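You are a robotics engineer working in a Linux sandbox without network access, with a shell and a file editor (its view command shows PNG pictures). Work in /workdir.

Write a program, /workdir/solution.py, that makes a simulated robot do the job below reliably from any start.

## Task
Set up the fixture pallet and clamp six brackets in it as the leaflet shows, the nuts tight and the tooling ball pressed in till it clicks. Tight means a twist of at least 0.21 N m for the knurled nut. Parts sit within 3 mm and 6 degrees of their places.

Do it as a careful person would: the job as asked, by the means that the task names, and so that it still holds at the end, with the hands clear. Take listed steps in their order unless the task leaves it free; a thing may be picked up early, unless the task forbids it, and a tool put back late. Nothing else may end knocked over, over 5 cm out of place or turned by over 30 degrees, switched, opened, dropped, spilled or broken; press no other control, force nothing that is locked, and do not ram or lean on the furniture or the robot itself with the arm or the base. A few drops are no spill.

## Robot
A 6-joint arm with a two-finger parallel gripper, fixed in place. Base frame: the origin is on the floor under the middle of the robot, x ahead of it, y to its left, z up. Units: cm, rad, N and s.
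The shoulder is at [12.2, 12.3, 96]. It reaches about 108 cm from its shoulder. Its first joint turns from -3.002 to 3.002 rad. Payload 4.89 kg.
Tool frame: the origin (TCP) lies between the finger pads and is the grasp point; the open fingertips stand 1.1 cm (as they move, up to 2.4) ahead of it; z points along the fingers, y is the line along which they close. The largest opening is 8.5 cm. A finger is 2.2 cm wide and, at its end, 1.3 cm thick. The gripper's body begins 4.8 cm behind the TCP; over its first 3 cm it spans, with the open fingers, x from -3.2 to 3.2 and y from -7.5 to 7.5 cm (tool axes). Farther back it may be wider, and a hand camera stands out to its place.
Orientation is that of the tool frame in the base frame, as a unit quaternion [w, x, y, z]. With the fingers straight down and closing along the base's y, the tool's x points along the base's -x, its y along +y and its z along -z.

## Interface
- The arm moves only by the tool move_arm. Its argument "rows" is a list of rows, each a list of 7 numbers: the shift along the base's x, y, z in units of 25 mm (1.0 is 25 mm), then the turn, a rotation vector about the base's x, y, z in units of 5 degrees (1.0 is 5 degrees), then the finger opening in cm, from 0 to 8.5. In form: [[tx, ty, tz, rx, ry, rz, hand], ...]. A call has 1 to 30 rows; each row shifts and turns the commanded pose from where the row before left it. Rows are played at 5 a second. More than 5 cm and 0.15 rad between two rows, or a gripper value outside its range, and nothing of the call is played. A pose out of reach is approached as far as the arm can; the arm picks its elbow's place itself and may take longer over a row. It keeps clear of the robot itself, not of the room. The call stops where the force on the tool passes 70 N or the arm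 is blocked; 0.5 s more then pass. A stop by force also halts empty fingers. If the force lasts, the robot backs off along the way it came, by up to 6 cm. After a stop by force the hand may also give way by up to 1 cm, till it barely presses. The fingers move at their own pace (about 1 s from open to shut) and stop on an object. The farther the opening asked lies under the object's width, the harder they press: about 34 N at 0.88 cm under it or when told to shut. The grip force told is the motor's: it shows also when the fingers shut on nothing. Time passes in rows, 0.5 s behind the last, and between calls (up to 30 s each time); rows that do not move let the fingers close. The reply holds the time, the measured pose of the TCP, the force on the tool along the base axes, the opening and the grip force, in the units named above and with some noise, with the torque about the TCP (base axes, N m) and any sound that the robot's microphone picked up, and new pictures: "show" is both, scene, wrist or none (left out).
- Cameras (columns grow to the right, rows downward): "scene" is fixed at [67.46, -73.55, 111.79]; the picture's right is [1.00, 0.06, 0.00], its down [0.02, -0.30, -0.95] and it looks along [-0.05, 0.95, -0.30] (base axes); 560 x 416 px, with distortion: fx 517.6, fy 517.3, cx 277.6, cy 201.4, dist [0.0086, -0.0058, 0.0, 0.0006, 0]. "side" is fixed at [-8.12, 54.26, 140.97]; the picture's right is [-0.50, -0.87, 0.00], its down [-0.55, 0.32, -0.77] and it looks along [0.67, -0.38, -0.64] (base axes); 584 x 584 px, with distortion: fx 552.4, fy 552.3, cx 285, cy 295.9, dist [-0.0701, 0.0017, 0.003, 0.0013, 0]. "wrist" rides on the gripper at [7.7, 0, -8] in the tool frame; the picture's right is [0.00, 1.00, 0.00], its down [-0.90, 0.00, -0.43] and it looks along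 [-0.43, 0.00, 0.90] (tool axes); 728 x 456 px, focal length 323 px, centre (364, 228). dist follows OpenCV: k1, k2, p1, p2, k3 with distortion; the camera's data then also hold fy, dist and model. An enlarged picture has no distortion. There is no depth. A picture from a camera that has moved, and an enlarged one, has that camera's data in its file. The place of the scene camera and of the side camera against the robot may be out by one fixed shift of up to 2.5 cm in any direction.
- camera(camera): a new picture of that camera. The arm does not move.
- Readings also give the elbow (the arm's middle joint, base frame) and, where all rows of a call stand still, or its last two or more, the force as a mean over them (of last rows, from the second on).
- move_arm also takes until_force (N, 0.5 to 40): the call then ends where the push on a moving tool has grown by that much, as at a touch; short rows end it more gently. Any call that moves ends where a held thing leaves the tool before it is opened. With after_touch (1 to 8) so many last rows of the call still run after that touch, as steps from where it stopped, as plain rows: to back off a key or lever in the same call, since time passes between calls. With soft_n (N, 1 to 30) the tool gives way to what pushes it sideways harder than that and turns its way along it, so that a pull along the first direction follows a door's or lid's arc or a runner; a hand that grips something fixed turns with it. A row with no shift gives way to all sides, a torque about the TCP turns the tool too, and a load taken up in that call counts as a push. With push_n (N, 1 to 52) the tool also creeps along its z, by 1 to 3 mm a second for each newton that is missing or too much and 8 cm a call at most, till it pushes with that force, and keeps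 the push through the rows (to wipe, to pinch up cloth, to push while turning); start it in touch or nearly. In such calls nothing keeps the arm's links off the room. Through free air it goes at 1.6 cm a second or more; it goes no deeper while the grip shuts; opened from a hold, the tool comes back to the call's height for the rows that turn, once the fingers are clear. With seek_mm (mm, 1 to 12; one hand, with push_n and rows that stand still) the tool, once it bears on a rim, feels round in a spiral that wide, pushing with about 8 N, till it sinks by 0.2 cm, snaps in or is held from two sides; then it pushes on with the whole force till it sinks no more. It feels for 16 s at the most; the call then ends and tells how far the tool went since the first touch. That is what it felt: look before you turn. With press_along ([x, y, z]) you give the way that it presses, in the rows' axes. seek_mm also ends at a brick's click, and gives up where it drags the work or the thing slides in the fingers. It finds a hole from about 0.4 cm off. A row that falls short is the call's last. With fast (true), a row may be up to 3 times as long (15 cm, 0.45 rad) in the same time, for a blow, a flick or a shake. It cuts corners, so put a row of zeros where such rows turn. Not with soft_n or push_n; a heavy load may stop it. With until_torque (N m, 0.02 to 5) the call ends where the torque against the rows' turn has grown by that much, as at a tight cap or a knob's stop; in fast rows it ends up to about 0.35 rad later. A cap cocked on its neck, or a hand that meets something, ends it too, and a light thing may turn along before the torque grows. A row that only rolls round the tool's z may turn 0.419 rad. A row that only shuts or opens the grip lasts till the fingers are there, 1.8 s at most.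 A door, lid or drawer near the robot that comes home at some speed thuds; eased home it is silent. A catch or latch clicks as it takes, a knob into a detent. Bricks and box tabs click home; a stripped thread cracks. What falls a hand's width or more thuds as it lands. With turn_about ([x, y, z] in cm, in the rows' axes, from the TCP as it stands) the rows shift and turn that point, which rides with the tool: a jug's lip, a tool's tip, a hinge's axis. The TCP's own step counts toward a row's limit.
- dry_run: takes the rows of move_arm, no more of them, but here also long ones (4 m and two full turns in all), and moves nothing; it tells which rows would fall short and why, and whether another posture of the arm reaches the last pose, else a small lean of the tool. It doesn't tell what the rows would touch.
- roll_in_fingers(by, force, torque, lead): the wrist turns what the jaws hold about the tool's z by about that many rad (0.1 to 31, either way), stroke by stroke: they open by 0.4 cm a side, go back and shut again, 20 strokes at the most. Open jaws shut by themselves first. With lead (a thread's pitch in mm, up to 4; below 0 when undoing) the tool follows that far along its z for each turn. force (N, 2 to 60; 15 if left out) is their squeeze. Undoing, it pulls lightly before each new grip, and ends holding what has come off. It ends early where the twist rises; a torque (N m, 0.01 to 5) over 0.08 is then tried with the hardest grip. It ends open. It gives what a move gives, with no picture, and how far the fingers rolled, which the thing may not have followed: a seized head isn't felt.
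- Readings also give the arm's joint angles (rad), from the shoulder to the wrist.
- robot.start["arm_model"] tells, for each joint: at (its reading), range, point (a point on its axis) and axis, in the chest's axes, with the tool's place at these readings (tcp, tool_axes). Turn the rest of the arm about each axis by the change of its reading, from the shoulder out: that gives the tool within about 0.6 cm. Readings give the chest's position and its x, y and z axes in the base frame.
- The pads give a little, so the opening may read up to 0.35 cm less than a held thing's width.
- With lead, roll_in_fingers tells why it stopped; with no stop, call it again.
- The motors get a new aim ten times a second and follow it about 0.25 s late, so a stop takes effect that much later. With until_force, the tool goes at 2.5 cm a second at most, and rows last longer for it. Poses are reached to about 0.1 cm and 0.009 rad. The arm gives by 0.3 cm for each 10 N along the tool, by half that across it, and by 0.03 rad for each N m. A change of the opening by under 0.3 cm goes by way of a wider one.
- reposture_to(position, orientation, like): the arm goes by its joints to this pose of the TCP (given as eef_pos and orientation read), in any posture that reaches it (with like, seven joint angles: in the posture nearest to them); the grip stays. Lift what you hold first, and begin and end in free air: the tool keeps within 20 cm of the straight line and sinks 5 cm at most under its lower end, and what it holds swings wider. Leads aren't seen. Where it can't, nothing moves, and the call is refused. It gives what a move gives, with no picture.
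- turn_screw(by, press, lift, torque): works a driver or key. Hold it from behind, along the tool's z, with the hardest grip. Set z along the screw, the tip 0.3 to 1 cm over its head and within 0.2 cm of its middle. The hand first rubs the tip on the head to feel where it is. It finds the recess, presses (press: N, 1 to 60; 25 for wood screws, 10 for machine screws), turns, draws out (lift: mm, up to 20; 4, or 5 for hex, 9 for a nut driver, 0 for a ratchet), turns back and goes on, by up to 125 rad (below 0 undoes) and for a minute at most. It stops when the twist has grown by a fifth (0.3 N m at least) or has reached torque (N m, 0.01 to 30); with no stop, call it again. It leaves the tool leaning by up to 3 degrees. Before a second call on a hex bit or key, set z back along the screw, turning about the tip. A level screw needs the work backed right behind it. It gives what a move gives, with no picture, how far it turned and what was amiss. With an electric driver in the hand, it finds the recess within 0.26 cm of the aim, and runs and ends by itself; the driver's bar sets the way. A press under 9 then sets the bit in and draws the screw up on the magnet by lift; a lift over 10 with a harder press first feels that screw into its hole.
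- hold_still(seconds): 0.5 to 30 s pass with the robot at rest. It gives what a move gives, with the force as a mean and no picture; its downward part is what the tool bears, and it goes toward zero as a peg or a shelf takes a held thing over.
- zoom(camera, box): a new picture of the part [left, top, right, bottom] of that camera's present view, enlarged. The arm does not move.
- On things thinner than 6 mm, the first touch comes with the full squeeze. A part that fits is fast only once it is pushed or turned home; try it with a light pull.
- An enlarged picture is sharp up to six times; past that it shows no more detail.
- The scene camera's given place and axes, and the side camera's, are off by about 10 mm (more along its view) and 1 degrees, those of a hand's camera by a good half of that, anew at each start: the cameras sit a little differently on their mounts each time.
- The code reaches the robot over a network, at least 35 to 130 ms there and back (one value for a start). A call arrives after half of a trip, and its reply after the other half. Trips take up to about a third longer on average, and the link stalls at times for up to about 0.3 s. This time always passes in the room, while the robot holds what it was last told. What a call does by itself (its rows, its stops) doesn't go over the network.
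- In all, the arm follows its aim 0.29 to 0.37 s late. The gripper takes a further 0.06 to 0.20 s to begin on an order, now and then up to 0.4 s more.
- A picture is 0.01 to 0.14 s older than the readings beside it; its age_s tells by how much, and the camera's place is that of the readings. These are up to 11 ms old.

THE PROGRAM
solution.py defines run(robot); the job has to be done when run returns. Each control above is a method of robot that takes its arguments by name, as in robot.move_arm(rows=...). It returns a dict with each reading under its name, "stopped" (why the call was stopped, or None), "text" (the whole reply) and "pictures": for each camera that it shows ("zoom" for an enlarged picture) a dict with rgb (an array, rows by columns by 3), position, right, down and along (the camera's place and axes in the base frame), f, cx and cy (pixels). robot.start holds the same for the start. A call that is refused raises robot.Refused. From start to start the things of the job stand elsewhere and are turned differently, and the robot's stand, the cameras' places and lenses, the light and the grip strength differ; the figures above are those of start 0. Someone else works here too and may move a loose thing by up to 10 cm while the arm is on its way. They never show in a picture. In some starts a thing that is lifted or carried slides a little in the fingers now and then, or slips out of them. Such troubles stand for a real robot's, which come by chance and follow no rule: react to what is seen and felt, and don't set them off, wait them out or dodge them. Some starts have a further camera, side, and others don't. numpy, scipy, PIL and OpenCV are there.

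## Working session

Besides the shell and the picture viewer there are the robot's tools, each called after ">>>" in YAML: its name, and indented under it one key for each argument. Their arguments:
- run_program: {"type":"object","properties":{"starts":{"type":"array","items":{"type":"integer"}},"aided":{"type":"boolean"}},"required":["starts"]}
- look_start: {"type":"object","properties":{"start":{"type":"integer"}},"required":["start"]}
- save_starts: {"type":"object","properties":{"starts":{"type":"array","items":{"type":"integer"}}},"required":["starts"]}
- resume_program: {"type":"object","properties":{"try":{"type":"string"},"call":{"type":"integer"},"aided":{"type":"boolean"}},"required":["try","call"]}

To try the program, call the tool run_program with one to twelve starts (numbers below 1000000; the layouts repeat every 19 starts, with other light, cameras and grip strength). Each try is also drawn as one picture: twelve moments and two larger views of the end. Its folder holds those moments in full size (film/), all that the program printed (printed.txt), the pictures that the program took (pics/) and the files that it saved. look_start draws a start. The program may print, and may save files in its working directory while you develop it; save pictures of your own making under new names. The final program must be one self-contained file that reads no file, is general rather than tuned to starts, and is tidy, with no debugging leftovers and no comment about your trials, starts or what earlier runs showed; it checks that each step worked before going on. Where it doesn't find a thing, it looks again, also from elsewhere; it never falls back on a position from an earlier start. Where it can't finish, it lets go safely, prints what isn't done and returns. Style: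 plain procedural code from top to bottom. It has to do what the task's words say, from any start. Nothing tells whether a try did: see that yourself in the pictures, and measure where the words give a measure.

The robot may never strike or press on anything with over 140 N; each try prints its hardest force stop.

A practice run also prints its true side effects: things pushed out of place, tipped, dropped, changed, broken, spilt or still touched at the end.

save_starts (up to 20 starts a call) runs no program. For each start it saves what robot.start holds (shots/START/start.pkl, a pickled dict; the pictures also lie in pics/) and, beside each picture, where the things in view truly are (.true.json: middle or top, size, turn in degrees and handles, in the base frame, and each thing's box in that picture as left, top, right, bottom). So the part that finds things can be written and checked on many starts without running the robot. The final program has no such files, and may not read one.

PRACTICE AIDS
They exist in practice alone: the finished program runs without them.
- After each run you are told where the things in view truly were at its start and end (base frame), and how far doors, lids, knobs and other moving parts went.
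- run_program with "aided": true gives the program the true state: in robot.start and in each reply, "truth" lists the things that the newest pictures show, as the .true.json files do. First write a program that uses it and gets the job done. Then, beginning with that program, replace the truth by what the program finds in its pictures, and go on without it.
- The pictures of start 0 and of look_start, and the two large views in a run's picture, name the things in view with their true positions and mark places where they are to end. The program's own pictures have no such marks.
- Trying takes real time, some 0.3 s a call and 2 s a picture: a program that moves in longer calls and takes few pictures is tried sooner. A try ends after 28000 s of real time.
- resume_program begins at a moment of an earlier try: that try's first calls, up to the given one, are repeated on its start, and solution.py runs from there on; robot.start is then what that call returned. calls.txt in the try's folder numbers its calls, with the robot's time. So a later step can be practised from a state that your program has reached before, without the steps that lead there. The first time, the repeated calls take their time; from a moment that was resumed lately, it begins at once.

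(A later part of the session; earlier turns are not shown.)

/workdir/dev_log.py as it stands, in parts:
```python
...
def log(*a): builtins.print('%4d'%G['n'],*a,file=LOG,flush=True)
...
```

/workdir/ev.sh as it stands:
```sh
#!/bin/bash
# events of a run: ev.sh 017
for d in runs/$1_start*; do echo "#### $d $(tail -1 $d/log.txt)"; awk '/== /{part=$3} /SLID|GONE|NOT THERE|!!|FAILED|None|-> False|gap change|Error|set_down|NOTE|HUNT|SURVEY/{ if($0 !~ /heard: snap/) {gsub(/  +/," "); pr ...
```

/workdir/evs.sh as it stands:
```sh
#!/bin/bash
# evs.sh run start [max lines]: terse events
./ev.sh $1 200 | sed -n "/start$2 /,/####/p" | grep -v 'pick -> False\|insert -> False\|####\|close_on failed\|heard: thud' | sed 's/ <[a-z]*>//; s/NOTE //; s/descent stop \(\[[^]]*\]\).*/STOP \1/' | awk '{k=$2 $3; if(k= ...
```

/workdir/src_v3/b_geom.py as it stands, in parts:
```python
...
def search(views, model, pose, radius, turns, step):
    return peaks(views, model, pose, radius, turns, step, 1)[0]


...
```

>>> run_program:
  starts: [0,1,2,3,4,5,6,7,8,9,10,11]

```text
start 0: the program ran to its end; ended at 959 s after 591 calls; force stops 0; side effects: none; picture: runs/021_start0/film.png
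truly, at the start (base frame, cm): twin nest middle [58.6, 34.2, 75.7], turned 135.0 degrees; pallet bracket middle [29.7, 47.9, 75.8], turned 128.0 degrees; pallet bracket middle [33.3, 27.7, 76.2], turned 109.0 degrees; strap clamp middle [68.6, -12.5, 74.6], turned 57.0 degrees; thick washer middle [76.0, -0.3, 76.0], turned -45.0 degrees; twin nest middle [66.2, 21.0, 75.7], turned -26.0 degrees; pallet bracket middle [44.6, 31.9, 76.2], turned 158.0 degrees; pallet bracket middle [23.9, 40.2, 75.8], turned 111.0 degrees; strap clamp middle [86.5, -13.9, 74.6], turned -73.0 degrees; thick washer middle [79.6, -3.9, 76.0], turned -45.0 degrees; twin nest middle [80.3, 14.6, 75.7], turned 117.0 degrees; pallet bracket middle [48.2, 53.9, 75.8], turned 47.0 degrees; pallet bracket middle [50.1, 44.7, 75.8], turned 128.0 degrees; strap clamp middle [75.8, -18.5, 74.6], turned -165.0 degrees; thick washer middle [83.1, -7.4, 76.0], turned -45.0 degrees; knurled nut middle [59.4, -7.9, 74.9], turned 163.0 degrees
truly, at the end (base frame, cm): twin nest middle [47.9, 16.9, 77.9], turned 135.0 degrees; pallet bracket middle [46.2, 18.6, 78.8], turned -45.0 degrees; pallet bracket middle [49.6, 15.3, 78.8], turned -45.0 degrees; strap clamp middle [47.9, 17.0, 80.6], turned -44.0 degrees; thick washer middle [47.9, 16.9, 81.5], turned 19.0 degrees; twin nest middle [61.5, 3.4, 77.9], turned -45.0 degrees; pallet bracket middle [56.3, 8.4, 78.8], turned -45.0 degrees; pallet bracket middle [53.0, 11.9, 78.8], turned -45.0 degrees; strap clamp middle [61.4, 3.4, 80.6], turned -45.0 degrees; thick washer middle [54.6, 10.1, 81.5], turned 13.0 degrees; twin nest middle [54.6, 10.1, 77.9], turned 135.0 degrees; pallet bracket middle [63.2, 1.6, 78.8], turned -45.0 degrees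; pallet bracket middle [59.8, 5.1, 78.8], turned -45.0 degrees; strap clamp middle [54.6, 10.1, 80.6], turned 135.0 degrees; thick washer middle [61.4, 3.3, 81.5], turned 17.0 degrees; knurled nut middle [61.4, 3.3, 83.4], turned -174.0 degrees
All parts are fitted, tight and checked.

start 1: the program ran to its end; ended at 1340 s after 750 calls; force stops 0; side effects: none; picture: runs/021_start1/film.png
truly, at the start (base frame, cm): twin nest middle [63.1, 40.8, 75.7], turned 61.0 degrees; pallet bracket middle [31.8, 53.8, 75.8], turned -147.0 degrees; pallet bracket middle [44.3, 65.5, 75.8], turned -109.0 degrees; strap clamp middle [73.4, 6.1, 74.6], turned -4.0 degrees; thick washer middle [79.5, 10.3, 76.0], turned -45.0 degrees; twin nest middle [70.7, 29.7, 75.7], turned -31.0 degrees; pallet bracket middle [38.2, 40.9, 76.2], turned 127.0 degrees; pallet bracket middle [59.3, 52.8, 75.8], turned -83.0 degrees; strap clamp middle [75.9, 21.0, 74.6], turned 78.0 degrees; thick washer middle [83.1, 6.7, 76.0], turned -45.0 degrees; twin nest middle [85.9, 25.1, 75.7], turned 142.0 degrees; pallet bracket middle [24.4, 46.5, 75.8], turned -106.0 degrees; pallet bracket middle [46.0, 46.6, 76.2], turned -120.0 degrees; strap clamp middle [81.9, -6.9, 74.6], turned 166.0 degrees; thick washer middle [86.6, 3.2, 76.0], turned -45.0 degrees; knurled nut middle [94.9, 5.3, 74.9], turned 29.0 degrees
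truly, at the end (base frame, cm): twin nest middle [51.4, 27.5, 77.9], turned -44.0 degrees; pallet bracket middle [59.9, 19.1, 78.8], turned -45.0 degrees; pallet bracket middle [49.7, 29.2, 78.8], turned -45.0 degrees; strap clamp middle [51.4, 27.6, 80.6], turned -45.0 degrees; thick washer middle [51.3, 27.6, 81.5], turned 8.0 degrees; twin nest middle [58.2, 20.7, 77.9], turned -45.0 degrees; pallet bracket middle [56.5, 22.5, 78.8], turned -45.0 degrees; pallet bracket middle [63.3, 15.6, 78.8], turned -45.0 degrees; strap clamp middle [58.2, 20.8, 80.6], turned -45.0 degrees; thick washer middle [58.2, 20.7, 81.5], turned 3.0 degrees; twin nest middle [65.0, 13.9, 77.9], turned 135.0 degrees; pallet bracket middle [53.1, 25.8, 78.8], turned -44.0 degrees; pallet bracket middle [66.7, 12.2, 78.8], turned -45.0 degrees; strap clamp middle [65.0, 14.0, 80.6], turned 135.0 degrees; thick washer middle [65.0, 14.0, 81.5], turned 8.0 degrees; knurled nut middle [58.2, 20.7, 83.4], turned 86.0 degrees
All parts are fitted, tight and checked.

start 2: the program ran to its end; ended at 1904 s after 742 calls; force stops 0; side effects: pallet bracket on the floor; picture: runs/021_start2/film.png
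truly, at the start (base frame, cm): twin nest middle [64.7, 57.2, 75.7], turned -47.0 degrees; pallet bracket middle [38.3, 42.0, 75.8], turned -122.0 degrees; pallet bracket middle [46.0, 35.4, 75.8], turned -165.0 degrees; strap clamp middle [58.9, 21.0, 74.6], turned -53.0 degrees; thick washer middle [79.5, 24.4, 76.0], turned -45.0 degrees; twin nest middle [72.7, 47.7, 75.7], turned -44.0 degrees; pallet bracket middle [38.4, 57.6, 76.2], turned -54.0 degrees; pallet bracket middle [23.1, 59.7, 75.8], turned 153.0 degrees; strap clamp middle [86.7, 8.3, 74.6], turned 59.0 degrees; thick washer middle [83.1, 20.9, 76.0], turned -45.0 degrees; twin nest middle [99.2, 28.2, 75.7], turned -32.0 degrees; pallet bracket middle [59.7, 66.3, 75.8], turned -132.0 degrees; pallet bracket middle [36.8, 72.2, 75.8], turned -173.0 degrees; strap clamp middle [71.9, 16.1, 74.6], turned -159.0 degrees; thick washer middle [86.6, 17.3, 76.0], turned -45.0 degrees; knurled nut middle [83.2, 49.3, 74.9], turned 174.0 degrees
truly, at the end (base frame, cm): twin nest middle [58.2, 34.9, 77.9], turned -45.0 degrees; pallet bracket middle [63.3, 29.8, 78.8], turned -45.0 degrees; pallet bracket middle [38.7, 33.6, 1.0], turned 27.0 degrees; strap clamp middle [58.9, 21.0, 74.6], turned -53.0 degrees; thick washer middle [79.5, 24.4, 76.0], turned -45.0 degrees; twin nest middle [51.4, 41.7, 77.9], turned -45.0 degrees; pallet bracket middle [59.9, 33.1, 78.8], turned -45.0 degrees; pallet bracket middle [56.5, 36.5, 78.8], turned -45.0 degrees; strap clamp middle [86.7, 8.3, 74.6], turned 59.0 degrees; thick washer middle [83.1, 20.9, 76.0], turned -45.0 degrees; twin nest middle [65.0, 28.1, 77.9], turned -45.0 degrees; pallet bracket middle [66.7, 26.4, 78.8], turned -44.0 degrees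; pallet bracket middle [53.1, 39.9, 78.8], turned -45.0 degrees; strap clamp middle [71.9, 16.1, 74.6], turned -159.0 degrees; thick washer middle [86.6, 17.3, 76.0], turned -45.0 degrees; knurled nut middle [83.2, 49.3, 74.9], turned 174.0 degrees
Not done: 3 x nut not fitted, 3 x strap not fitted, 1 x bracket not fitted, 3 x washer not fitted, 1 x ball not fitted.

start 3: the program ran to its end; ended at 1103 s after 660 calls; force stops 0; side effects: none; picture: runs/021_start3/film.png
truly, at the start (base frame, cm): twin nest middle [62.2, 47.7, 75.7], turned 138.0 degrees; pallet bracket middle [39.7, 55.7, 76.2], turned 127.0 degrees; pallet bracket middle [34.5, 64.2, 75.8], turned -98.0 degrees; strap clamp middle [70.6, 10.0, 74.6], turned 41.0 degrees; thick washer middle [79.5, 17.3, 76.0], turned -45.0 degrees; twin nest middle [73.2, 42.4, 75.7], turned -60.0 degrees; pallet bracket middle [63.3, 56.7, 75.8], turned 45.0 degrees; pallet bracket middle [55.1, 63.5, 75.8], turned -170.0 degrees; strap clamp middle [75.7, 5.6, 74.6], turned 37.0 degrees; thick washer middle [83.1, 13.8, 76.0], turned -45.0 degrees; twin nest middle [107.0, 32.0, 75.7], turned -94.0 degrees; pallet bracket middle [36.7, 46.5, 76.2], turned 31.0 degrees; pallet bracket middle [41.6, 31.6, 75.8], turned 34.0 degrees; strap clamp middle [79.5, 31.4, 74.6], turned 5.0 degrees; thick washer middle [86.6, 10.3, 76.0], turned -45.0 degrees; knurled nut middle [83.9, 23.3, 74.9], turned -26.0 degrees
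truly, at the end (base frame, cm): twin nest middle [51.4, 34.6, 77.9], turned 135.0 degrees; pallet bracket middle [56.5, 29.6, 78.8], turned -45.0 degrees; pallet bracket middle [53.1, 32.9, 78.8], turned -45.0 degrees; strap clamp middle [65.0, 21.1, 80.6], turned -45.0 degrees; thick washer middle [51.4, 34.6, 81.5], turned 9.0 degrees; twin nest middle [58.2, 27.8, 77.9], turned -45.0 degrees; pallet bracket middle [49.6, 36.3, 78.8], turned -45.0 degrees; pallet bracket middle [59.9, 26.1, 78.8], turned -45.0 degrees; strap clamp middle [58.2, 27.7, 80.6], turned -45.0 degrees; thick washer middle [58.1, 27.8, 81.5], turned 6.0 degrees; twin nest middle [65.0, 21.0, 77.9], turned -45.0 degrees; pallet bracket middle [66.7, 19.3, 78.8], turned -45.0 degrees; pallet bracket middle [63.3, 22.7, 78.8], turned -45.0 degrees; strap clamp middle [51.3, 34.6, 80.6], turned -45.0 degrees; thick washer middle [65.0, 21.0, 81.5], turned 9.0 degrees; knurled nut middle [58.2, 27.8, 83.4], turned 2.0 degrees
All parts are fitted, tight and checked.

start 4: the program ran to its end; ended at 1033 s after 649 calls; force stops 0; side effects: none; picture: runs/021_start4/film.png
truly, at the start (base frame, cm): twin nest middle [64.3, 56.1, 75.7], turned 121.0 degrees; pallet bracket middle [35.4, 59.4, 76.2], turned -50.0 degrees; pallet bracket middle [31.3, 66.5, 75.8], turned 158.0 degrees; strap clamp middle [73.7, 14.4, 74.6], turned 11.0 degrees; thick washer middle [79.5, 24.4, 76.0], turned -45.0 degrees; twin nest middle [72.3, 46.7, 75.7], turned -58.0 degrees; pallet bracket middle [54.7, 72.0, 75.8], turned -166.0 degrees; pallet bracket middle [41.9, 80.3, 75.8], turned -6.0 degrees; strap clamp middle [78.8, 5.3, 74.6], turned -27.0 degrees; thick washer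 middle [83.1, 20.9, 76.0], turned -45.0 degrees; twin nest middle [82.7, 36.8, 75.7], turned 34.0 degrees; pallet bracket middle [36.2, 45.1, 75.8], turned 44.0 degrees; pallet bracket middle [25.6, 62.4, 75.8], turned 49.0 degrees; strap clamp middle [85.3, 10.4, 74.6], turned 2.0 degrees; thick washer middle [86.6, 17.3, 76.0], turned -45.0 degrees; knurled nut middle [62.6, 44.7, 74.9], turned -118.0 degrees
truly, at the end (base frame, cm): twin nest middle [58.2, 34.9, 77.9], turned 135.0 degrees; pallet bracket middle [59.9, 33.3, 78.8], turned -45.0 degrees; pallet bracket middle [56.5, 36.6, 78.8], turned -45.0 degrees; strap clamp middle [51.4, 41.6, 80.6], turned -45.0 degrees; thick washer middle [58.2, 34.8, 81.5], turned 8.0 degrees; twin nest middle [65.0, 28.1, 77.9], turned -45.0 degrees; pallet bracket middle [66.7, 26.5, 78.8], turned -45.0 degrees; pallet bracket middle [49.8, 43.3, 78.8], turned -45.0 degrees; strap clamp middle [64.9, 28.1, 80.6], turned -45.0 degrees; thick washer middle [65.0, 28.0, 81.5], turned 14.0 degrees; twin nest middle [51.4, 41.6, 77.9], turned 135.0 degrees; pallet bracket middle [63.3, 29.8, 78.8], turned -45.0 degrees; pallet bracket middle [53.1, 40.0, 78.8], turned -45.0 degrees; strap clamp middle [58.2, 34.8, 80.6], turned -45.0 degrees; thick washer middle [51.4, 41.6, 81.5], turned 14.0 degrees; knurled nut middle [51.4, 41.6, 83.4], turned -113.0 degrees
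All parts are fitted, tight and checked.

start 5: the program ran to its end; ended at 964 s after 594 calls; force stops 0; side effects: none; picture: runs/021_start5/film.png
truly, at the start (base frame, cm): twin nest middle [57.1, 59.4, 75.7], turned -145.0 degrees; pallet bracket middle [53.6, 71.3, 75.8], turned 144.0 degrees; pallet bracket middle [45.3, 54.9, 75.8], turned 134.0 degrees; strap clamp middle [58.0, 22.8, 74.6], turned -43.0 degrees; thick washer middle [76.0, 27.9, 76.0], turned -45.0 degrees; twin nest middle [67.3, 52.7, 75.7], turned -43.0 degrees; pallet bracket middle [35.1, 59.6, 76.2], turned -45.0 degrees; pallet bracket middle [25.5, 68.7, 75.8], turned 130.0 degrees; strap clamp middle [72.0, 17.9, 74.6], turned 66.0 degrees; thick washer middle [79.5, 24.4, 76.0], turned -45.0 degrees; twin nest middle [74.3, 41.8, 75.7], turned -57.0 degrees; pallet bracket middle [33.1, 75.1, 75.8], turned -41.0 degrees; pallet bracket middle [26.1, 57.9, 75.8], turned -138.0 degrees; strap clamp middle [75.1, 11.6, 74.6], turned 43.0 degrees; thick washer middle [83.1, 20.9, 76.0], turned -45.0 degrees; knurled nut middle [81.5, 36.1, 74.9], turned -27.0 degrees
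truly, at the end (base frame, cm): twin nest middle [47.8, 45.2, 77.9], turned 135.0 degrees; pallet bracket middle [59.8, 33.3, 78.8], turned -45.0 degrees; pallet bracket middle [52.9, 40.0, 78.8], turned -45.0 degrees; strap clamp middle [54.6, 38.3, 80.6], turned -45.0 degrees; thick washer middle [47.8, 45.2, 81.5], turned 9.0 degrees; twin nest middle [61.4, 31.6, 77.9], turned -45.0 degrees; pallet bracket middle [49.6, 43.5, 78.8], turned -45.0 degrees; pallet bracket middle [63.2, 29.9, 78.8], turned -45.0 degrees; strap clamp middle [47.8, 45.2, 80.6], turned -45.0 degrees; thick washer middle [54.6, 38.4, 81.5], turned 10.0 degrees; twin nest middle [54.6, 38.4, 77.9], turned -45.0 degrees; pallet bracket middle [46.1, 46.9, 78.8], turned -45.0 degrees; pallet bracket middle [56.3, 36.7, 78.8], turned -45.0 degrees; strap clamp middle [61.4, 31.5, 80.6], turned -45.0 degrees; thick washer middle [61.4, 31.6, 81.5], turned -45.0 degrees; knurled nut middle [47.9, 45.2, 83.4], turned 7.0 degrees
All parts are fitted, tight and checked.

start 6: the program ran to its end; ended at 1315 s after 737 calls; force stops 0; side effects: none; picture: runs/021_start6/film.png
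truly, at the start (base frame, cm): twin nest middle [51.4, 53.2, 75.7], turned -115.0 degrees; pallet bracket middle [23.6, 50.7, 75.8], turned 23.0 degrees; pallet bracket middle [35.1, 64.6, 76.2], turned 124.0 degrees; strap clamp middle [64.8, 16.1, 74.6], turned -171.0 degrees; thick washer middle [72.5, 24.4, 76.0], turned -45.0 degrees; twin nest middle [66.2, 47.4, 75.7], turned 52.0 degrees; pallet bracket middle [27.6, 57.4, 76.2], turned -88.0 degrees; pallet bracket middle [52.9, 66.1, 75.8], turned 91.0 degrees; strap clamp middle [80.0, 26.7, 74.6], turned -88.0 degrees; thick washer middle [76.0, 20.9, 76.0], turned -45.0 degrees; twin nest middle [76.8, 39.2, 75.7], turned 135.0 degrees; pallet bracket middle [35.4, 52.3, 76.2], turned -42.0 degrees; pallet bracket middle [41.4, 59.3, 76.2], turned -133.0 degrees; strap clamp middle [74.2, 9.7, 74.6], turned -136.0 degrees; thick washer middle [79.5, 17.3, 76.0], turned -45.0 degrees; knurled nut middle [87.3, 23.1, 74.9], turned 31.0 degrees
truly, at the end (base frame, cm): twin nest middle [51.1, 34.9, 77.9], turned -45.0 degrees; pallet bracket middle [59.6, 26.4, 78.8], turned -45.0 degrees; pallet bracket middle [52.8, 33.2, 78.8], turned -45.0 degrees; strap clamp middle [44.3, 41.7, 80.6], turned 135.0 degrees; thick washer middle [51.1, 34.9, 81.5], turned 9.0 degrees; twin nest middle [57.9, 28.1, 77.9], turned -45.0 degrees; pallet bracket middle [49.5, 36.6, 78.8], turned -45.0 degrees; pallet bracket middle [56.2, 29.8, 78.8], turned -45.0 degrees; strap clamp middle [51.1, 35.0, 80.6], turned 135.0 degrees; thick washer middle [57.9, 28.1, 81.5], turned -6.0 degrees; twin nest middle [44.4, 41.7, 77.9], turned 135.0 degrees; pallet bracket middle [46.1, 40.0, 78.8], turned -45.0 degrees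; pallet bracket middle [42.7, 43.3, 78.8], turned -45.0 degrees; strap clamp middle [58.0, 28.1, 80.6], turned 135.0 degrees; thick washer middle [44.3, 41.7, 81.5], turned 6.0 degrees; knurled nut middle [44.3, 41.7, 83.4], turned 60.0 degrees
All parts are fitted, tight and checked.

start 7: the program ran to its end; ended at 1157 s after 661 calls; force stops 0; side effects: none; picture: runs/021_start7/film.png
truly, at the start (base frame, cm): twin nest middle [53.0, 46.2, 75.7], turned -37.0 degrees; pallet bracket middle [28.0, 65.0, 75.8], turned 97.0 degrees; pallet bracket middle [32.8, 46.7, 76.2], turned 61.0 degrees; strap clamp middle [65.0, 11.9, 74.6], turned 33.0 degrees; thick washer middle [72.5, 17.3, 76.0], turned -45.0 degrees; twin nest middle [65.4, 39.4, 75.7], turned 154.0 degrees; pallet bracket middle [18.1, 53.4, 75.8], turned 121.0 degrees; pallet bracket middle [38.8, 69.1, 75.8], turned -142.0 degrees; strap clamp middle [69.5, 7.4, 74.6], turned 45.0 degrees; thick washer middle [76.0, 13.8, 76.0], turned -45.0 degrees; twin nest middle [78.2, 30.1, 75.7], turned 7.0 degrees; pallet bracket middle [46.0, 62.8, 75.8], turned -57.0 degrees; pallet bracket middle [52.0, 58.8, 75.8], turned -150.0 degrees; strap clamp middle [72.4, -0.3, 74.6], turned 151.0 degrees; thick washer middle [79.6, 10.2, 76.0], turned -43.0 degrees; knurled nut middle [92.7, 24.5, 74.9], turned 23.0 degrees
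truly, at the end (base frame, cm): twin nest middle [44.3, 34.5, 77.9], turned -45.0 degrees; pallet bracket middle [49.4, 29.6, 78.8], turned -45.0 degrees; pallet bracket middle [59.7, 19.3, 78.8], turned -45.0 degrees; strap clamp middle [58.0, 21.1, 80.6], turned -45.0 degrees; thick washer middle [57.9, 20.9, 81.5], turned -27.0 degrees; twin nest middle [57.9, 21.0, 77.9], turned 135.0 degrees; pallet bracket middle [52.8, 26.2, 78.8], turned -45.0 degrees; pallet bracket middle [56.3, 22.7, 78.8], turned -45.0 degrees; strap clamp middle [51.1, 27.8, 80.6], turned -45.0 degrees; thick washer middle [44.3, 34.6, 81.5], turned 8.0 degrees; twin nest middle [51.1, 27.8, 77.9], turned -45.0 degrees; pallet bracket middle [46.1, 32.8, 78.8], turned -45.0 degrees; pallet bracket middle [42.6, 36.2, 78.8], turned -45.0 degrees; strap clamp middle [44.4, 34.6, 80.6], turned 135.0 degrees; thick washer middle [51.1, 27.8, 81.5], turned 9.0 degrees; knurled nut middle [44.3, 34.6, 83.4], turned 63.0 degrees
All parts are fitted, tight and checked.

start 8: the program ran to its end; ended at 1976 s after 927 calls; force stops 0; side effects: clamp nut on the floor; picture: runs/021_start8/film.png
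truly, at the start (base frame, cm): twin nest middle [50.4, 55.6, 75.7], turned -133.0 degrees; pallet bracket middle [21.7, 62.2, 75.8], turned -107.0 degrees; pallet bracket middle [41.3, 63.7, 75.8], turned -27.0 degrees; strap clamp middle [77.3, 15.0, 74.6], turned 139.0 degrees; thick washer middle [68.9, 13.8, 76.0], turned -45.0 degrees; twin nest middle [64.1, 33.9, 75.7], turned 42.0 degrees; pallet bracket middle [39.2, 19.4, 75.8], turned -132.0 degrees; pallet bracket middle [26.3, 34.6, 75.8], turned 15.0 degrees; strap clamp middle [81.5, 1.8, 74.6], turned 99.0 degrees; thick washer middle [72.5, 10.3, 76.0], turned -45.0 degrees; twin nest middle [66.6, 21.8, 75.7], turned 130.0 degrees; pallet bracket middle [36.6, 55.7, 76.2], turned 29.0 degrees; pallet bracket middle [24.2, 46.1, 76.2], turned 136.0 degrees; strap clamp middle [68.2, -3.8, 74.6], turned -132.0 degrees; thick washer middle [76.0, 6.7, 76.0], turned -45.0 degrees; knurled nut middle [63.0, 1.9, 74.9], turned 175.0 degrees
truly, at the end (base frame, cm): twin nest middle [47.6, 24.3, 77.9], turned 135.0 degrees; pallet bracket middle [39.2, 32.7, 78.8], turned -45.0 degrees; pallet bracket middle [52.7, 19.2, 78.8], turned -45.0 degrees; strap clamp middle [40.7, 31.0, 80.6], turned 135.0 degrees; thick washer middle [40.8, 31.0, 81.5], turned 8.0 degrees; twin nest middle [40.8, 31.0, 77.9], turned 135.0 degrees; pallet bracket middle [49.2, 22.6, 78.8], turned -45.0 degrees; pallet bracket middle [42.6, 29.4, 78.8], turned -45.0 degrees; strap clamp middle [54.4, 17.5, 80.6], turned 135.0 degrees; thick washer middle [47.6, 24.3, 81.5], turned 12.0 degrees; twin nest middle [54.4, 17.5, 77.9], turned 135.0 degrees; pallet bracket middle [56.1, 15.8, 78.8], turned -45.0 degrees;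 pallet bracket middle [45.9, 26.0, 78.8], turned -46.0 degrees; strap clamp middle [47.6, 24.3, 80.6], turned 135.0 degrees; thick washer middle [54.4, 17.4, 81.5], turned 13.0 degrees; knurled nut middle [46.0, -6.4, 0.9], turned -129.0 degrees
Not done: 1 x nut not fitted, 1 x ball not fitted.

start 9: the program ran to its end; ended at 1152 s after 695 calls; force stops 0; side effects: none; picture: runs/021_start9/film.png
truly, at the start (base frame, cm): twin nest middle [59.0, 61.6, 75.7], turned 117.0 degrees; pallet bracket middle [37.5, 51.4, 76.2], turned 149.0 degrees; pallet bracket middle [28.4, 57.5, 75.8], turned 35.0 degrees; strap clamp middle [71.3, 10.0, 74.6], turned 45.0 degrees; thick washer middle [79.5, 17.3, 76.0], turned -45.0 degrees; twin nest middle [65.5, 43.8, 75.7], turned -146.0 degrees; pallet bracket middle [53.0, 70.7, 75.8], turned 150.0 degrees; pallet bracket middle [69.7, 53.2, 75.8], turned 51.0 degrees; strap clamp middle [75.9, 6.6, 74.6], turned 43.0 degrees; thick washer middle [83.0, 13.8, 76.0], turned -46.0 degrees; twin nest middle [75.3, 32.1, 75.7], turned -111.0 degrees; pallet bracket middle [45.3, 28.9, 75.8], turned -114.0 degrees; pallet bracket middle [46.9, 52.5, 76.2], turned -132.0 degrees; strap clamp middle [89.8, 32.2, 74.6], turned -102.0 degrees; thick washer middle [86.6, 10.3, 76.0], turned -45.0 degrees; knurled nut middle [97.0, 29.4, 74.9], turned -156.0 degrees
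truly, at the end (base frame, cm): twin nest middle [58.2, 27.8, 77.9], turned 135.0 degrees; pallet bracket middle [63.3, 22.7, 78.8], turned -45.0 degrees; pallet bracket middle [49.7, 36.4, 78.8], turned -45.0 degrees; strap clamp middle [65.0, 21.1, 80.6], turned 135.0 degrees; thick washer middle [51.4, 34.6, 81.5], turned 12.0 degrees; twin nest middle [51.4, 34.6, 77.9], turned -45.0 degrees; pallet bracket middle [59.9, 26.1, 78.8], turned -45.0 degrees; pallet bracket middle [53.1, 32.9, 78.8], turned -45.0 degrees; strap clamp middle [58.2, 27.9, 80.6], turned -45.0 degrees; thick washer middle [58.1, 27.8, 81.5], turned 7.0 degrees; twin nest middle [65.0, 21.0, 77.9], turned -45.0 degrees; pallet bracket middle [56.5, 29.5, 78.8], turned -45.0 degrees; pallet bracket middle [66.7, 19.3, 78.8], turned -45.0 degrees; strap clamp middle [51.5, 34.5, 80.6], turned 135.0 degrees; thick washer middle [65.0, 20.9, 81.5], turned -171.0 degrees; knurled nut middle [65.0, 21.0, 83.4], turned -118.0 degrees
All parts are fitted, tight and checked.

start 10: the program ran to its end; ended at 992 s after 630 calls; force stops 0; side effects: none; picture: runs/021_start10/film.png
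truly, at the start (base frame, cm): twin nest middle [61.8, 40.7, 75.7], turned -41.0 degrees; pallet bracket middle [39.1, 47.3, 76.2], turned 69.0 degrees; pallet bracket middle [24.6, 47.0, 75.8], turned 148.0 degrees; strap clamp middle [47.8, 19.2, 74.6], turned 111.0 degrees; thick washer middle [79.5, 10.3, 76.0], turned -45.0 degrees; twin nest middle [67.9, 31.3, 75.7], turned 30.0 degrees; pallet bracket middle [27.9, 39.8, 75.8], turned -142.0 degrees; pallet bracket middle [57.7, 54.7, 75.8], turned 119.0 degrees; strap clamp middle [71.1, -4.3, 74.6], turned -46.0 degrees; thick washer middle [83.1, 6.7, 76.0], turned -45.0 degrees; twin nest middle [77.1, 24.0, 75.7], turned 20.0 degrees; pallet bracket middle [37.3, 29.0, 75.8], turned 33.0 degrees; pallet bracket middle [46.9, 48.0, 76.2], turned 41.0 degrees; strap clamp middle [88.0, -5.4, 74.6], turned -66.0 degrees; thick washer middle [86.6, 3.2, 76.0], turned -45.0 degrees; knurled nut middle [77.0, -0.7, 74.9], turned 24.0 degrees
truly, at the end (base frame, cm): twin nest middle [65.0, 14.0, 77.9], turned -45.0 degrees; pallet bracket middle [59.8, 19.0, 78.8], turned -45.0 degrees; pallet bracket middle [53.2, 25.8, 78.8], turned -45.0 degrees; strap clamp middle [58.2, 20.8, 80.6], turned 135.0 degrees; thick washer middle [51.4, 27.5, 81.5], turned 11.0 degrees; twin nest middle [51.4, 27.5, 77.9], turned -45.0 degrees; pallet bracket middle [49.8, 29.2, 78.8], turned -45.0 degrees; pallet bracket middle [56.5, 22.4, 78.8], turned -45.0 degrees; strap clamp middle [51.4, 27.5, 80.6], turned -45.0 degrees; thick washer middle [58.2, 20.7, 81.5], turned 9.0 degrees; twin nest middle [58.2, 20.7, 77.9], turned -45.0 degrees; pallet bracket middle [63.3, 15.7, 78.8], turned -45.0 degrees; pallet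 bracket middle [66.7, 12.3, 78.8], turned -45.0 degrees; strap clamp middle [64.9, 13.9, 80.6], turned -45.0 degrees; thick washer middle [65.0, 13.9, 81.5], turned 8.0 degrees; knurled nut middle [58.2, 20.7, 83.3], turned 93.0 degrees
All parts are fitted, tight and checked.

start 11: the program ran to its end; ended at 2389 s after 1182 calls; force stops 0; side effects: none; picture: runs/021_start11/film.png
truly, at the start (base frame, cm): twin nest middle [58.8, 44.9, 75.7], turned -27.0 degrees; pallet bracket middle [21.3, 39.0, 75.8], turned 13.0 degrees; pallet bracket middle [34.9, 52.8, 76.2], turned -43.0 degrees; strap clamp middle [68.4, 25.9, 74.6], turned 45.0 degrees; thick washer middle [72.5, 10.3, 76.0], turned -45.0 degrees; twin nest middle [64.3, 34.3, 75.7], turned -45.0 degrees; pallet bracket middle [47.9, 60.2, 75.8], turned -163.0 degrees; pallet bracket middle [36.2, 66.0, 75.8], turned 72.0 degrees; strap clamp middle [70.6, -1.0, 74.6], turned 35.0 degrees; thick washer middle [76.0, 6.7, 76.0], turned -45.0 degrees; twin nest middle [81.1, 26.2, 75.7], turned -167.0 degrees; pallet bracket middle [26.7, 58.6, 75.8], turned 44.0 degrees; pallet bracket middle [37.3, 48.9, 76.2], turned -50.0 degrees; strap clamp middle [56.5, 3.1, 74.6], turned -39.0 degrees; thick washer middle [79.5, 3.2, 76.0], turned -45.0 degrees; knurled nut middle [94.3, 16.6, 74.9], turned -46.0 degrees
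truly, at the end (base frame, cm): twin nest middle [57.9, 13.9, 77.9], turned -45.0 degrees; pallet bracket middle [49.4, 22.5, 78.8], turned -45.0 degrees; pallet bracket middle [52.8, 19.0, 78.8], turned -45.0 degrees; strap clamp middle [44.3, 27.6, 80.6], turned -45.0 degrees; thick washer middle [44.4, 27.5, 81.5], turned 12.0 degrees; twin nest middle [44.3, 27.5, 77.9], turned -45.0 degrees; pallet bracket middle [59.7, 12.2, 78.8], turned -45.0 degrees; pallet bracket middle [42.6, 29.3, 78.8], turned -45.0 degrees; strap clamp middle [51.2, 20.7, 80.6], turned -45.0 degrees; thick washer middle [51.2, 20.7, 81.5], turned 11.0 degrees; twin nest middle [51.1, 20.7, 77.9], turned 135.0 degrees; pallet bracket middle [46.0, 25.9, 78.8], turned -45.0 degrees; pallet bracket middle [56.2, 15.7, 78.8], turned -45.0 degrees; strap clamp middle [57.9, 13.9, 80.6], turned -45.0 degrees; thick washer middle [57.9, 13.9, 81.5], turned 8.0 degrees; knurled nut middle [57.9, 13.9, 83.4], turned -12.0 degrees
Not done: 1 x ball not fitted.
```

```bash
cd /workdir; for s in 0 1 2 3 4 5 6 7 8 9 10 11; do echo "## $s: $(grep -c SABOT runs/021_start$s/log.txt) sab, $(grep -c 'left the tool' runs/021_start$s/log.txt) nat, hunts $(grep -c 'HUNT' runs/021_start$s/log.txt), surveys $(grep -c SURVEY runs/021_start$s/log.txt), setdowns $(grep -c set_down runs/021_start$s/log.txt)"; done; for s in 2 8 11; do echo "## $s"; ./evs.sh 021 $s 45 110; done
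```

```text
## 0: 2 sab, 0 nat, hunts 4, surveys 1, setdowns 4
## 1: 4 sab, 0 nat, hunts 8, surveys 1, setdowns 8
## 2: 1 sab, 0 nat, hunts 25, surveys 8, setdowns 2
## 3: 2 sab, 0 nat, hunts 4, surveys 1, setdowns 5
## 4: 2 sab, 0 nat, hunts 4, surveys 1, setdowns 3
## 5: 2 sab, 0 nat, hunts 4, surveys 1, setdowns 2
## 6: 4 sab, 2 nat, hunts 16, surveys 2, setdowns 1
## 7: 3 sab, 1 nat, hunts 6, surveys 2, setdowns 3
## 8: 2 sab, 0 nat, hunts 29, surveys 8, setdowns 2
## 9: 3 sab, 0 nat, hunts 6, surveys 1, setdowns 4
## 10: 3 sab, 0 nat, hunts 6, surveys 1, setdowns 3
## 11: 3 sab, 0 nat, hunts 40, surveys 8, setdowns 4
## 2
 30 SURVEY 66s
 106 set_down at [5.6 16.4 -2.2 y-167] lean 20 2s
 238 SABOTAGE drop at [-8.5 -5.5 10.9 y45]
 238 gap change 5.82 0.0 at [-8.5 -5.5 10.9 y-80 t180]
 259 HUNT bracket r 12 0.07 [-4.1 -5.1 0.3 y175 t94] 32s
 268 set_down at [-29.6 10.0 -2.2 y52] lean 10 0s
 289 held 0.93 [ 0.19 -0.01 -0.32 0.04 -0.53 0.2 ] SLID 
 314 SURVEY 13s
 317 look bracket NOT THERE [-59.5 12.7 -2.2 y89] 0.07 
   (+1 more)
 320 lacking ['bracket'] NOTE
 330 HUNT bracket r 12 0.07 [-18.3 44.7 1.8 y-180 t169] 42s
 339 HUNT bracket r 12 0.14 [-66.1 7.1 1.3 y176 t99] 30s
 349 HUNT bracket r 12 0.38 [23.3 5.5 1.3 y90 t173] 51s
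 358 HUNT bracket r 2 0.38 [23.8 5.5 1.9 y90 t172] 39s
 376 SURVEY 13s
 379 look bracket NOT THERE [-58.3 12.5 -2.1 y90] 0.04 
   (+5 more)
 397 lacking ['bracket'] NOTE
 406 HUNT bracket r 12 0.08 [-1.5 -5.1 -1.2 y96 t84] 68s
 416 HUNT bracket r 12 0.07 [5.6 -0.4 -1.9 y1 t30] 23s
 426 HUNT bracket r 12 0.10 [-73.1 12.7 2.6 y65 t152] 55s
 444 SURVEY 9s
 447 look bracket NOT THERE [-58.1 15.8 -2.1 y89] 0.26 
   (+2 more)
 453 lacking ['bracket'] NOTE
 463 HUNT bracket r 12 0.12 [22.7 34.6 2.1 y167 t150] 41s
 472 HUNT bracket r 12 0.15 [-14.3 33.4 1.5 y-81 t90] 35s
 481 HUNT bracket r 12 0.27 [31.7 5.8 -2.2 y90] 23s
 490 HUNT bracket r 2 0.26 [29.8 4.5 -0.2 y-94 t91] 17s
 508 SURVEY 20s
 511 look bracket NOT THERE [-59.0 15.2 -2.2 y89] 0.21 
   (+1 more)
 515 lacking ['bracket'] NOTE
 525 HUNT bracket r 12 0.16 [21.6 32.5 2.0 y86 t102] 36s
 535 HUNT bracket r 12 0.16 [-74.2 -4.9 2.0 y113 t135] 27s
 545 HUNT bracket r 12 0.19 [-67.1 2.7 1.1 y-179 t176] 31s
 563 SURVEY 13s
 566 look bracket NOT THERE [-59.5 12.7 -2.2 y89] 0.24 
   (+3 more)
 576 lacking ['bracket'] NOTE
 586 HUNT bracket r 12 0.15 [-73.8 21.4 1.1 y172 t95] 35s
 596 HUNT bracket r 12 0.16 [-62.0 48.5 -0.9 y-174 t67] 30s
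 605 HUNT bracket r 12 0.06 [-18.3 44.8 1.6 y-180 t169] 21s
 622 SURVEY 10s
## 8
 30 SURVEY 65s
 154 SABOTAGE drop at [-2.5 -9.3 7.7 y45]
 154 gap change 5.77 0.0 at [-2.5 -9.3 7.7 y-87 t180]
 171 HUNT bracket r 12 0.80 [-2.1 -9.3 -2.3 y96] 51s
 180 HUNT bracket r 2 1.07 [-2.1 -9.3 -2.3 y96] 28s
 232 held 0.81 [ 0.11 -0.15 0.36 0.47 -0.91 -0.86] SLID 
 269 set_down at [-37.6 22.8 -2.2 y-62] lean 20 0s
 347 held 0.84 [-0.03 0.02 0.29 0.03 0.87 -0.05] SLID 
 365 set_down at [15.2 16.4 -2.2 y84] lean 20 1s
 486 SABOTAGE drop at [3.8 -1.7 10.7 y45]
 486 gap change 2.96 0.0 at [3.8 -1.7 10.7 y-111 t180]
 506 HUNT nut r 12 0.00 [11.8 -10.5 -2.2 y45 t2] 56s
 537 held 0.71 [-0.03 -0.05 0.91 0.01 0.98 0.09] SLID 
 560 SURVEY 1s
 563 look nut NOT THERE [-59.4 1.6 -2.2 y45] 0.39 
 563 lacking ['nut'] NOTE
 573 HUNT nut r 12 0.38 [-60.7 -0.9 -0.6 y179 t86] 53s
 582 HUNT nut r 2 0.52 [-60.9 1.0 -0.8 y2 t80] 8s
 592 HUNT nut r 12 0.04 [-18.0 3.9 -0.7 y168 t87] 27s
 602 HUNT nut r 12 0.02 [6.0 0.5 -0.8 y0 t86] 34s
 620 SURVEY 1s
 620 lacking ['nut'] NOTE
 630 HUNT nut r 12 0.00 [34.0 37.0 -2.2 y45] 18s
 641 HUNT nut r 12 0.38 [-59.2 0.6 -0.5 y180 t78] 22s
 650 HUNT nut r 2 0.46 [-58.9 1.1 -0.7 y0 t91] 6s
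 660 HUNT nut r 12 0.00 [31.6 21.8 -2.2 y45] 22s
 677 SURVEY 2s
 680 look nut NOT THERE [-59.9 1.6 -2.2 y45] 0.25 
 680 lacking ['nut'] NOTE
 690 HUNT nut r 12 0.04 [-2.6 5.3 -0.4 y-150 t168] 21s
 700 HUNT nut r 12 0.03 [5.9 1.3 -0.5 y-165 t92] 22s
 710 HUNT nut r 12 0.39 [-60.8 0.3 -0.9 y0 t81] 27s
 719 HUNT nut r 2 0.51 [-60.8 0.4 -0.9 y2 t80] 9s
 737 SURVEY 2s
 737 lacking ['nut'] NOTE
 747 HUNT nut r 12 0.00 [-14.7 31.1 -2.2 y45] 29s
 756 HUNT nut r 12 0.00 [28.0 -3.4 -2.2 y45] 23s
 766 HUNT nut r 12 0.37 [-59.3 -1.0 -0.7 y-179 t74] 23s
 775 HUNT nut r 2 0.49 [-61.1 0.4 -0.8 y-179 t92] 6s
 793 SURVEY 2s
 796 look nut NOT THERE [-59.4 1.6 -2.2 y45] 0.32 
 796 lacking ['nut'] NOTE
 807 HUNT nut r 12 0.00 [46.8 39.0 -2.2 y45] 20s
 817 HUNT nut r 12 0.00 [-60.3 5.2 -2.2 y150] 21s
 826 HUNT nut r 12 0.00 [41.8 -4.3 -2.7 y45] 23s
## 11
 30 SURVEY 28s
 81 held 0.94 [ 0. -0. 0.59 -0.15 0.27 -0.13] SLID 
 99 gap change 1.63 0.0 at [17.4 25.0 4.6 y-145 t180]
 109 HUNT nest r 12 0.87 [17.4 24.9 -2.3 y58] 27s
 118 HUNT nest r 2 0.88 [17.4 24.9 -2.2 y-122] 10s
 182 held 0.81 [ 0.02 0.1 0.29 -0.89 -0.85 0.16] SLID 
 238 set_down at [-29.6 10.0 -2.2 y89] lean 10 1s
 255 SABOTAGE drop at [-29.6 10.1 4.7 y45]
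 255 gap change 5.75 0.0 at [-29.6 10.1 4.7 y-91 t180]
 265 HUNT bracket r 12 0.76 [-29.5 10.0 -1.8 y89] 23s
 274 HUNT bracket r 2 0.98 [-29.5 10.0 -1.8 y-92] 19s
 305 set_down at [-39.2 29.2 -2.2 y117] lean 29 1s
   (+2 more)
 545 SABOTAGE drop at [33.5 16.0 6.5 y45]
 545 gap change 2.92 0.0 at [33.5 16.0 6.5 y-139 t180]
 555 HUNT nut r 12 0.97 [33.8 24.3 -2.2 y45] 64s
 564 HUNT nut r 2 0.74 [33.8 24.3 -2.2 y-150] 4s
 611 SABOTAGE drop at [12.0 3.3 13.3 y45]
 611 gap change 1.62 0.0 at [12.0 3.3 13.3 y-112 t180]
 621 HUNT ball r 12 0.22 [18.3 4.7 0.6 y-106 t120] 34s
 630 HUNT ball r 2 0.39 [19.6 5.4 1.7 y134 t169] 7s
 648 SURVEY 7s
 651 look ball NOT THERE [32.5 7.6 -2.2 y45] 0.53 
   (+3 more)
 660 lacking ['ball'] NOTE
 670 HUNT ball r 12 0.23 [20.8 2.1 -1.3 y86 t91] 25s
 679 HUNT ball r 2 0.39 [17.3 5.1 -1.1 y176 t104] 19s
 689 HUNT ball r 12 0.34 [-48.6 0.3 0.3 y90 t79] 14s
 698 HUNT ball r 2 0.37 [-48.6 2.3 -1.5 y103 t5] 9s
 709 HUNT ball r 12 0.19 [-68.5 9.3 -1.4 y-3 t101] 23s
 726 SURVEY 12s
 729 look ball NOT THERE [-54.0 2.2 -2.2 y45] 0.16 
   (+3 more)
 739 lacking ['ball'] NOTE
 749 HUNT ball r 12 0.15 [42.0 45.0 -0.1 y-29 t124] 20s
 758 HUNT ball r 12 0.23 [2.9 5.7 2.9 y-30 t163] 15s
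 767 HUNT ball r 2 0.11 [4.5 6.3 -2.2 y-158 t4] 8s
 777 HUNT ball r 12 0.21 [19.3 5.3 -2.0 y-173 t7] 10s
 786 HUNT ball r 2 0.34 [21.4 5.0 -0.5 y175 t87] 13s
 804 SURVEY 9s
 807 look ball NOT THERE [27.5 7.6 -2.2 y45] 0.49 
   (+5 more)
 825 lacking ['ball'] NOTE
 836 HUNT ball r 12 0.35 [-49.1 1.6 -2.4 y177 t15] 24s
 845 HUNT ball r 2 0.42 [-49.5 0.6 -2.0 y-89 t86] 11s
```

```bash
cd /workdir && cat > slips.py <<'EOF'
import glob,re,sys
for f in sorted(glob.glob('runs/0[12][0-9]_start*/log.txt')):
    if int(f[5:8])<17 or int(f[5:8])==19: continue
    L=open(f).read().split('\n'); cur=None; sab=-1
    for i,l in enumerate(L):
        if ' == ' in l: cur=l; 
        if 'SABOTAGE' in l: sab=l.split()[0]
        m=re.search(r'gap change ([\d.]+) ([-\d.]+) at (\[.*?\])',l)
        if m and l.split()[0]!=sab and cur:
            nxt=[x for x in L[i:i+12] if 'HUNT' in x][:2]
            print(f[5:-8],cur.split('==')[1].split('sim')[0].strip(),'| gap',m[1],m[2],'at',m[3].split(' y')[0],'|',nxt[-1].split('HUNT')[1][:60] if nxt else '')
EOF
python3 slips.py; tail -30 runs/021_start11/log.txt | cut -c1-120 | grep HUNT; ls runs/021_start11/h*.jpg | head -12
```

```text
017_start25 nest [-9.6  0.   0.   0. ] | gap 1.65 0.0 at [ -5.11   6.45  12.24 -55.97] | 
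017_start25 bracket [7.2 0.  0.8 0. ] | gap 5.77 0.0 at [ -23.32    1.13    4.77 -177.04] | 
017_start27 nest [-9.6  0.   0.   0. ] | gap 1.66 0.0 at [-16.59  10.72  12.16 -80.97] | 
017_start27 bracket [7.2 0.  0.8 0. ] | gap 5.76 0.01 at [-31.93  -1.05   4.76   0.87] | 
017_start30 nest [ 0.  0.  0. -0.] | gap 1.66 0.92 at [  -0.24   18.8     4.64 -112.12] | 
018_start22 bracket [-18.4 22.8 -2.2 y90] to [7.2 0.0 0.8 y-0] | gap 5.79 0.02 at [-18.5 22.8 13.4 |  bracket r 2 0.51 [-14.6 31.8 -1.2 y-92 t164] 15s
018_start26 nest [1.9 18.2 -2.2 y-161] to [9.6 0.0 0.0 y-0] | gap 1.63 0.01 at [2.0 18.2 13.5 |  nest r 2 0.95 [2.2 17.8 -2.3 y24] 14s
018_start26 strap [21.1 -1.4 -2.2 y78] to [9.6 0.0 3.8 y-0] | gap 2.8 0.02 at [21.1 -1.4 3.2 |  strap r 2 0.95 [21.0 -1.4 -2.2 y-100] 16s
018_start26 ball [36.1 13.0 -2.2 y45] to [4.8 6.0 0.3 y90] | gap 1.59 0.06 at [36.2 12.9 4.6 |  ball r 2 0.43 [27.4 22.2 0.0 y-75 t175] 10s
018_start27 nest [-20.2 24.2 -2.2 y92] to [9.6 -0.0 0.0 y0] | gap 1.69 1.33 at [-20.2 24.1 7.9 |  nest r 2 0.88 [-19.7 24.2 -2.3 y93] 14s
018_start27 bracket [-32.4 23.4 -2.2 y18] to [-2.4 -0.0 0.8 y0] | gap 5.81 0.01 at [-32.5 23.4 4.5 |  bracket r 2 0.73 [-32.5 23.4 -2.3 y18] 11s
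018_start27 bracket [-45.2 8.5 -2.2 y118] to [12.0 -0.0 0.8 y0] | gap 5.81 0.01 at [-39.0 22.6 4.9 |  bracket r 2 0.72 [-37.0 18.6 1.4 y-62 t180] 13s
018_start30 bracket [-37.6 26.0 -2.2 y117] to [12.0 0.0 0.8 y-0] | gap 5.78 0.0 at [-15.1 8.9 9.4 |  bracket r 2 0.79 [-25.3 12.5 -1.8 y-89] 12s
020_start40 strap [10.2 -9.2 -2.2 y173] to [9.6 0.0 3.8 y-0] | gap 7.61 0.0 at [10.4 -9.3 8.8 |  strap r 2 0.72 [10.3 -10.3 -2.3 y-15] 13s
020_start41 ball [32.8 16.4 -2.2 y39] to [4.8 6.0 0.3 y90] | gap 1.55 0.01 at [5.1 6.2 8.9 |  ball r 2 0.20 [8.1 3.2 -0.5 y171 t88] 11s
020_start43 bracket [-34.0 -6.4 -2.2 y87] to [12.0 0.0 0.8 y-0] | gap 5.81 0.0 at [-34.0 -6.4 7.8 |  bracket r 2 0.74 [-35.2 -8.1 -1.0 y76 t99] 14s
020_start44 bracket [-32.4 9.7 -1.9 y169] to [-2.4 0.0 0.8 y-0] | gap 5.76 0.01 at [-22.3 6.4 7.9 |  bracket r 2 1.01 [-24.8 6.8 -1.9 y-43] 22s
020_start44 ball [37.3 10.3 -2.2 y45] to [4.8 6.0 0.3 y90] | gap 1.61 1.27 at [37.2 10.2 4.6 |  ball r 2 0.50 [4.9 5.9 4.2 y135 t174] 7s
021_start11 nest [17.3 24.9 -2.2 y58] to [0.0 0.0 0.0 y0] | gap 1.63 0.0 at [17.4 25.0 4.6 |  nest r 2 0.88 [17.4 24.9 -2.2 y-122] 10s
021_start6 nest [3.1 11.8 -1.0 y-161 t14] to [-9.6 -0.0 0.0 y0] | gap 1.63 0.0 at [-9.0 0.5 12.2 |  nest r 2 0.10 [-4.7 12.6 2.7 y30 t90] 18s
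021_start6 nest [-1.7 12.1 1.7 y-164 t90] to [-9.6 -0.0 0.0 y0] | gap 1.82 0.01 at [-6.0 18.5 10.6 |  nest r 2 0.93 [-4.0 13.9 -2.3 y83] 16s
021_start6 nut [29.5 28.9 -2.2 y45] to [9.6 -0.0 5.6 y90] | gap 2.92 0.99 at [29.3 28.6 3.4 |  nut r 2 0.81 [28.2 27.8 -2.2 y90] 7s
1016    HUNT ball r 2 0.23 [32.5 9.9 -1.7 y-180 t91] 7s
1026    HUNT ball r 12 0.09 [-58.7 15.3 -0.4 y48 t92] 11s
1073    HUNT ball r 12 0.18 [-63.1 37.5 -2.6 y-75 t30] 13s
1083    HUNT ball r 12 0.19 [42.1 25.2 0.3 y0 t111] 13s
1092    HUNT ball r 12 0.17 [41.9 54.1 -0.1 y1 t125] 13s
1143    HUNT ball r 12 0.19 [3.4 6.1 1.6 y-120 t166] 10s
1153    HUNT ball r 12 0.23 [19.2 5.3 -1.9 y180 t8] 8s
1162    HUNT ball r 2 0.39 [21.3 5.0 -1.9 y-170 t78] 8s
1172    HUNT ball r 12 0.32 [-35.6 -1.6 0.8 y-1 t101] 11s
1181    HUNT ball r 2 0.10 [-35.3 -0.3 -1.4 y2 t93] 3s
runs/021_start11/h0109_nest.jpg
runs/021_start11/h0118_nest.jpg
runs/021_start11/h0265_bracket.jpg
runs/021_start11/h0274_bracket.jpg
runs/021_start11/h0555_nut.jpg
runs/021_start11/h0564_nut.jpg
runs/021_start11/h0621_ball.jpg
runs/021_start11/h0630_ball.jpg
runs/021_start11/h0670_ball.jpg
runs/021_start11/h0679_ball.jpg
runs/021_start11/h0689_ball.jpg
runs/021_start11/h0698_ball.jpg
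```

```bash
cd /workdir && rm -f m.png; python3 - <<'EOF'
import cv2,numpy as np
ims=[cv2.imread('runs/021_start11/'+f) for f in ('h0621_ball.jpg','h0630_ball.jpg','h0679_ball.jpg')]
cv2.imwrite('m.png',cv2.resize(np.vstack(ims),None,fx=.8,fy=.8,interpolation=cv2.INTER_AREA))
EOF
```

```text
(no output)
```

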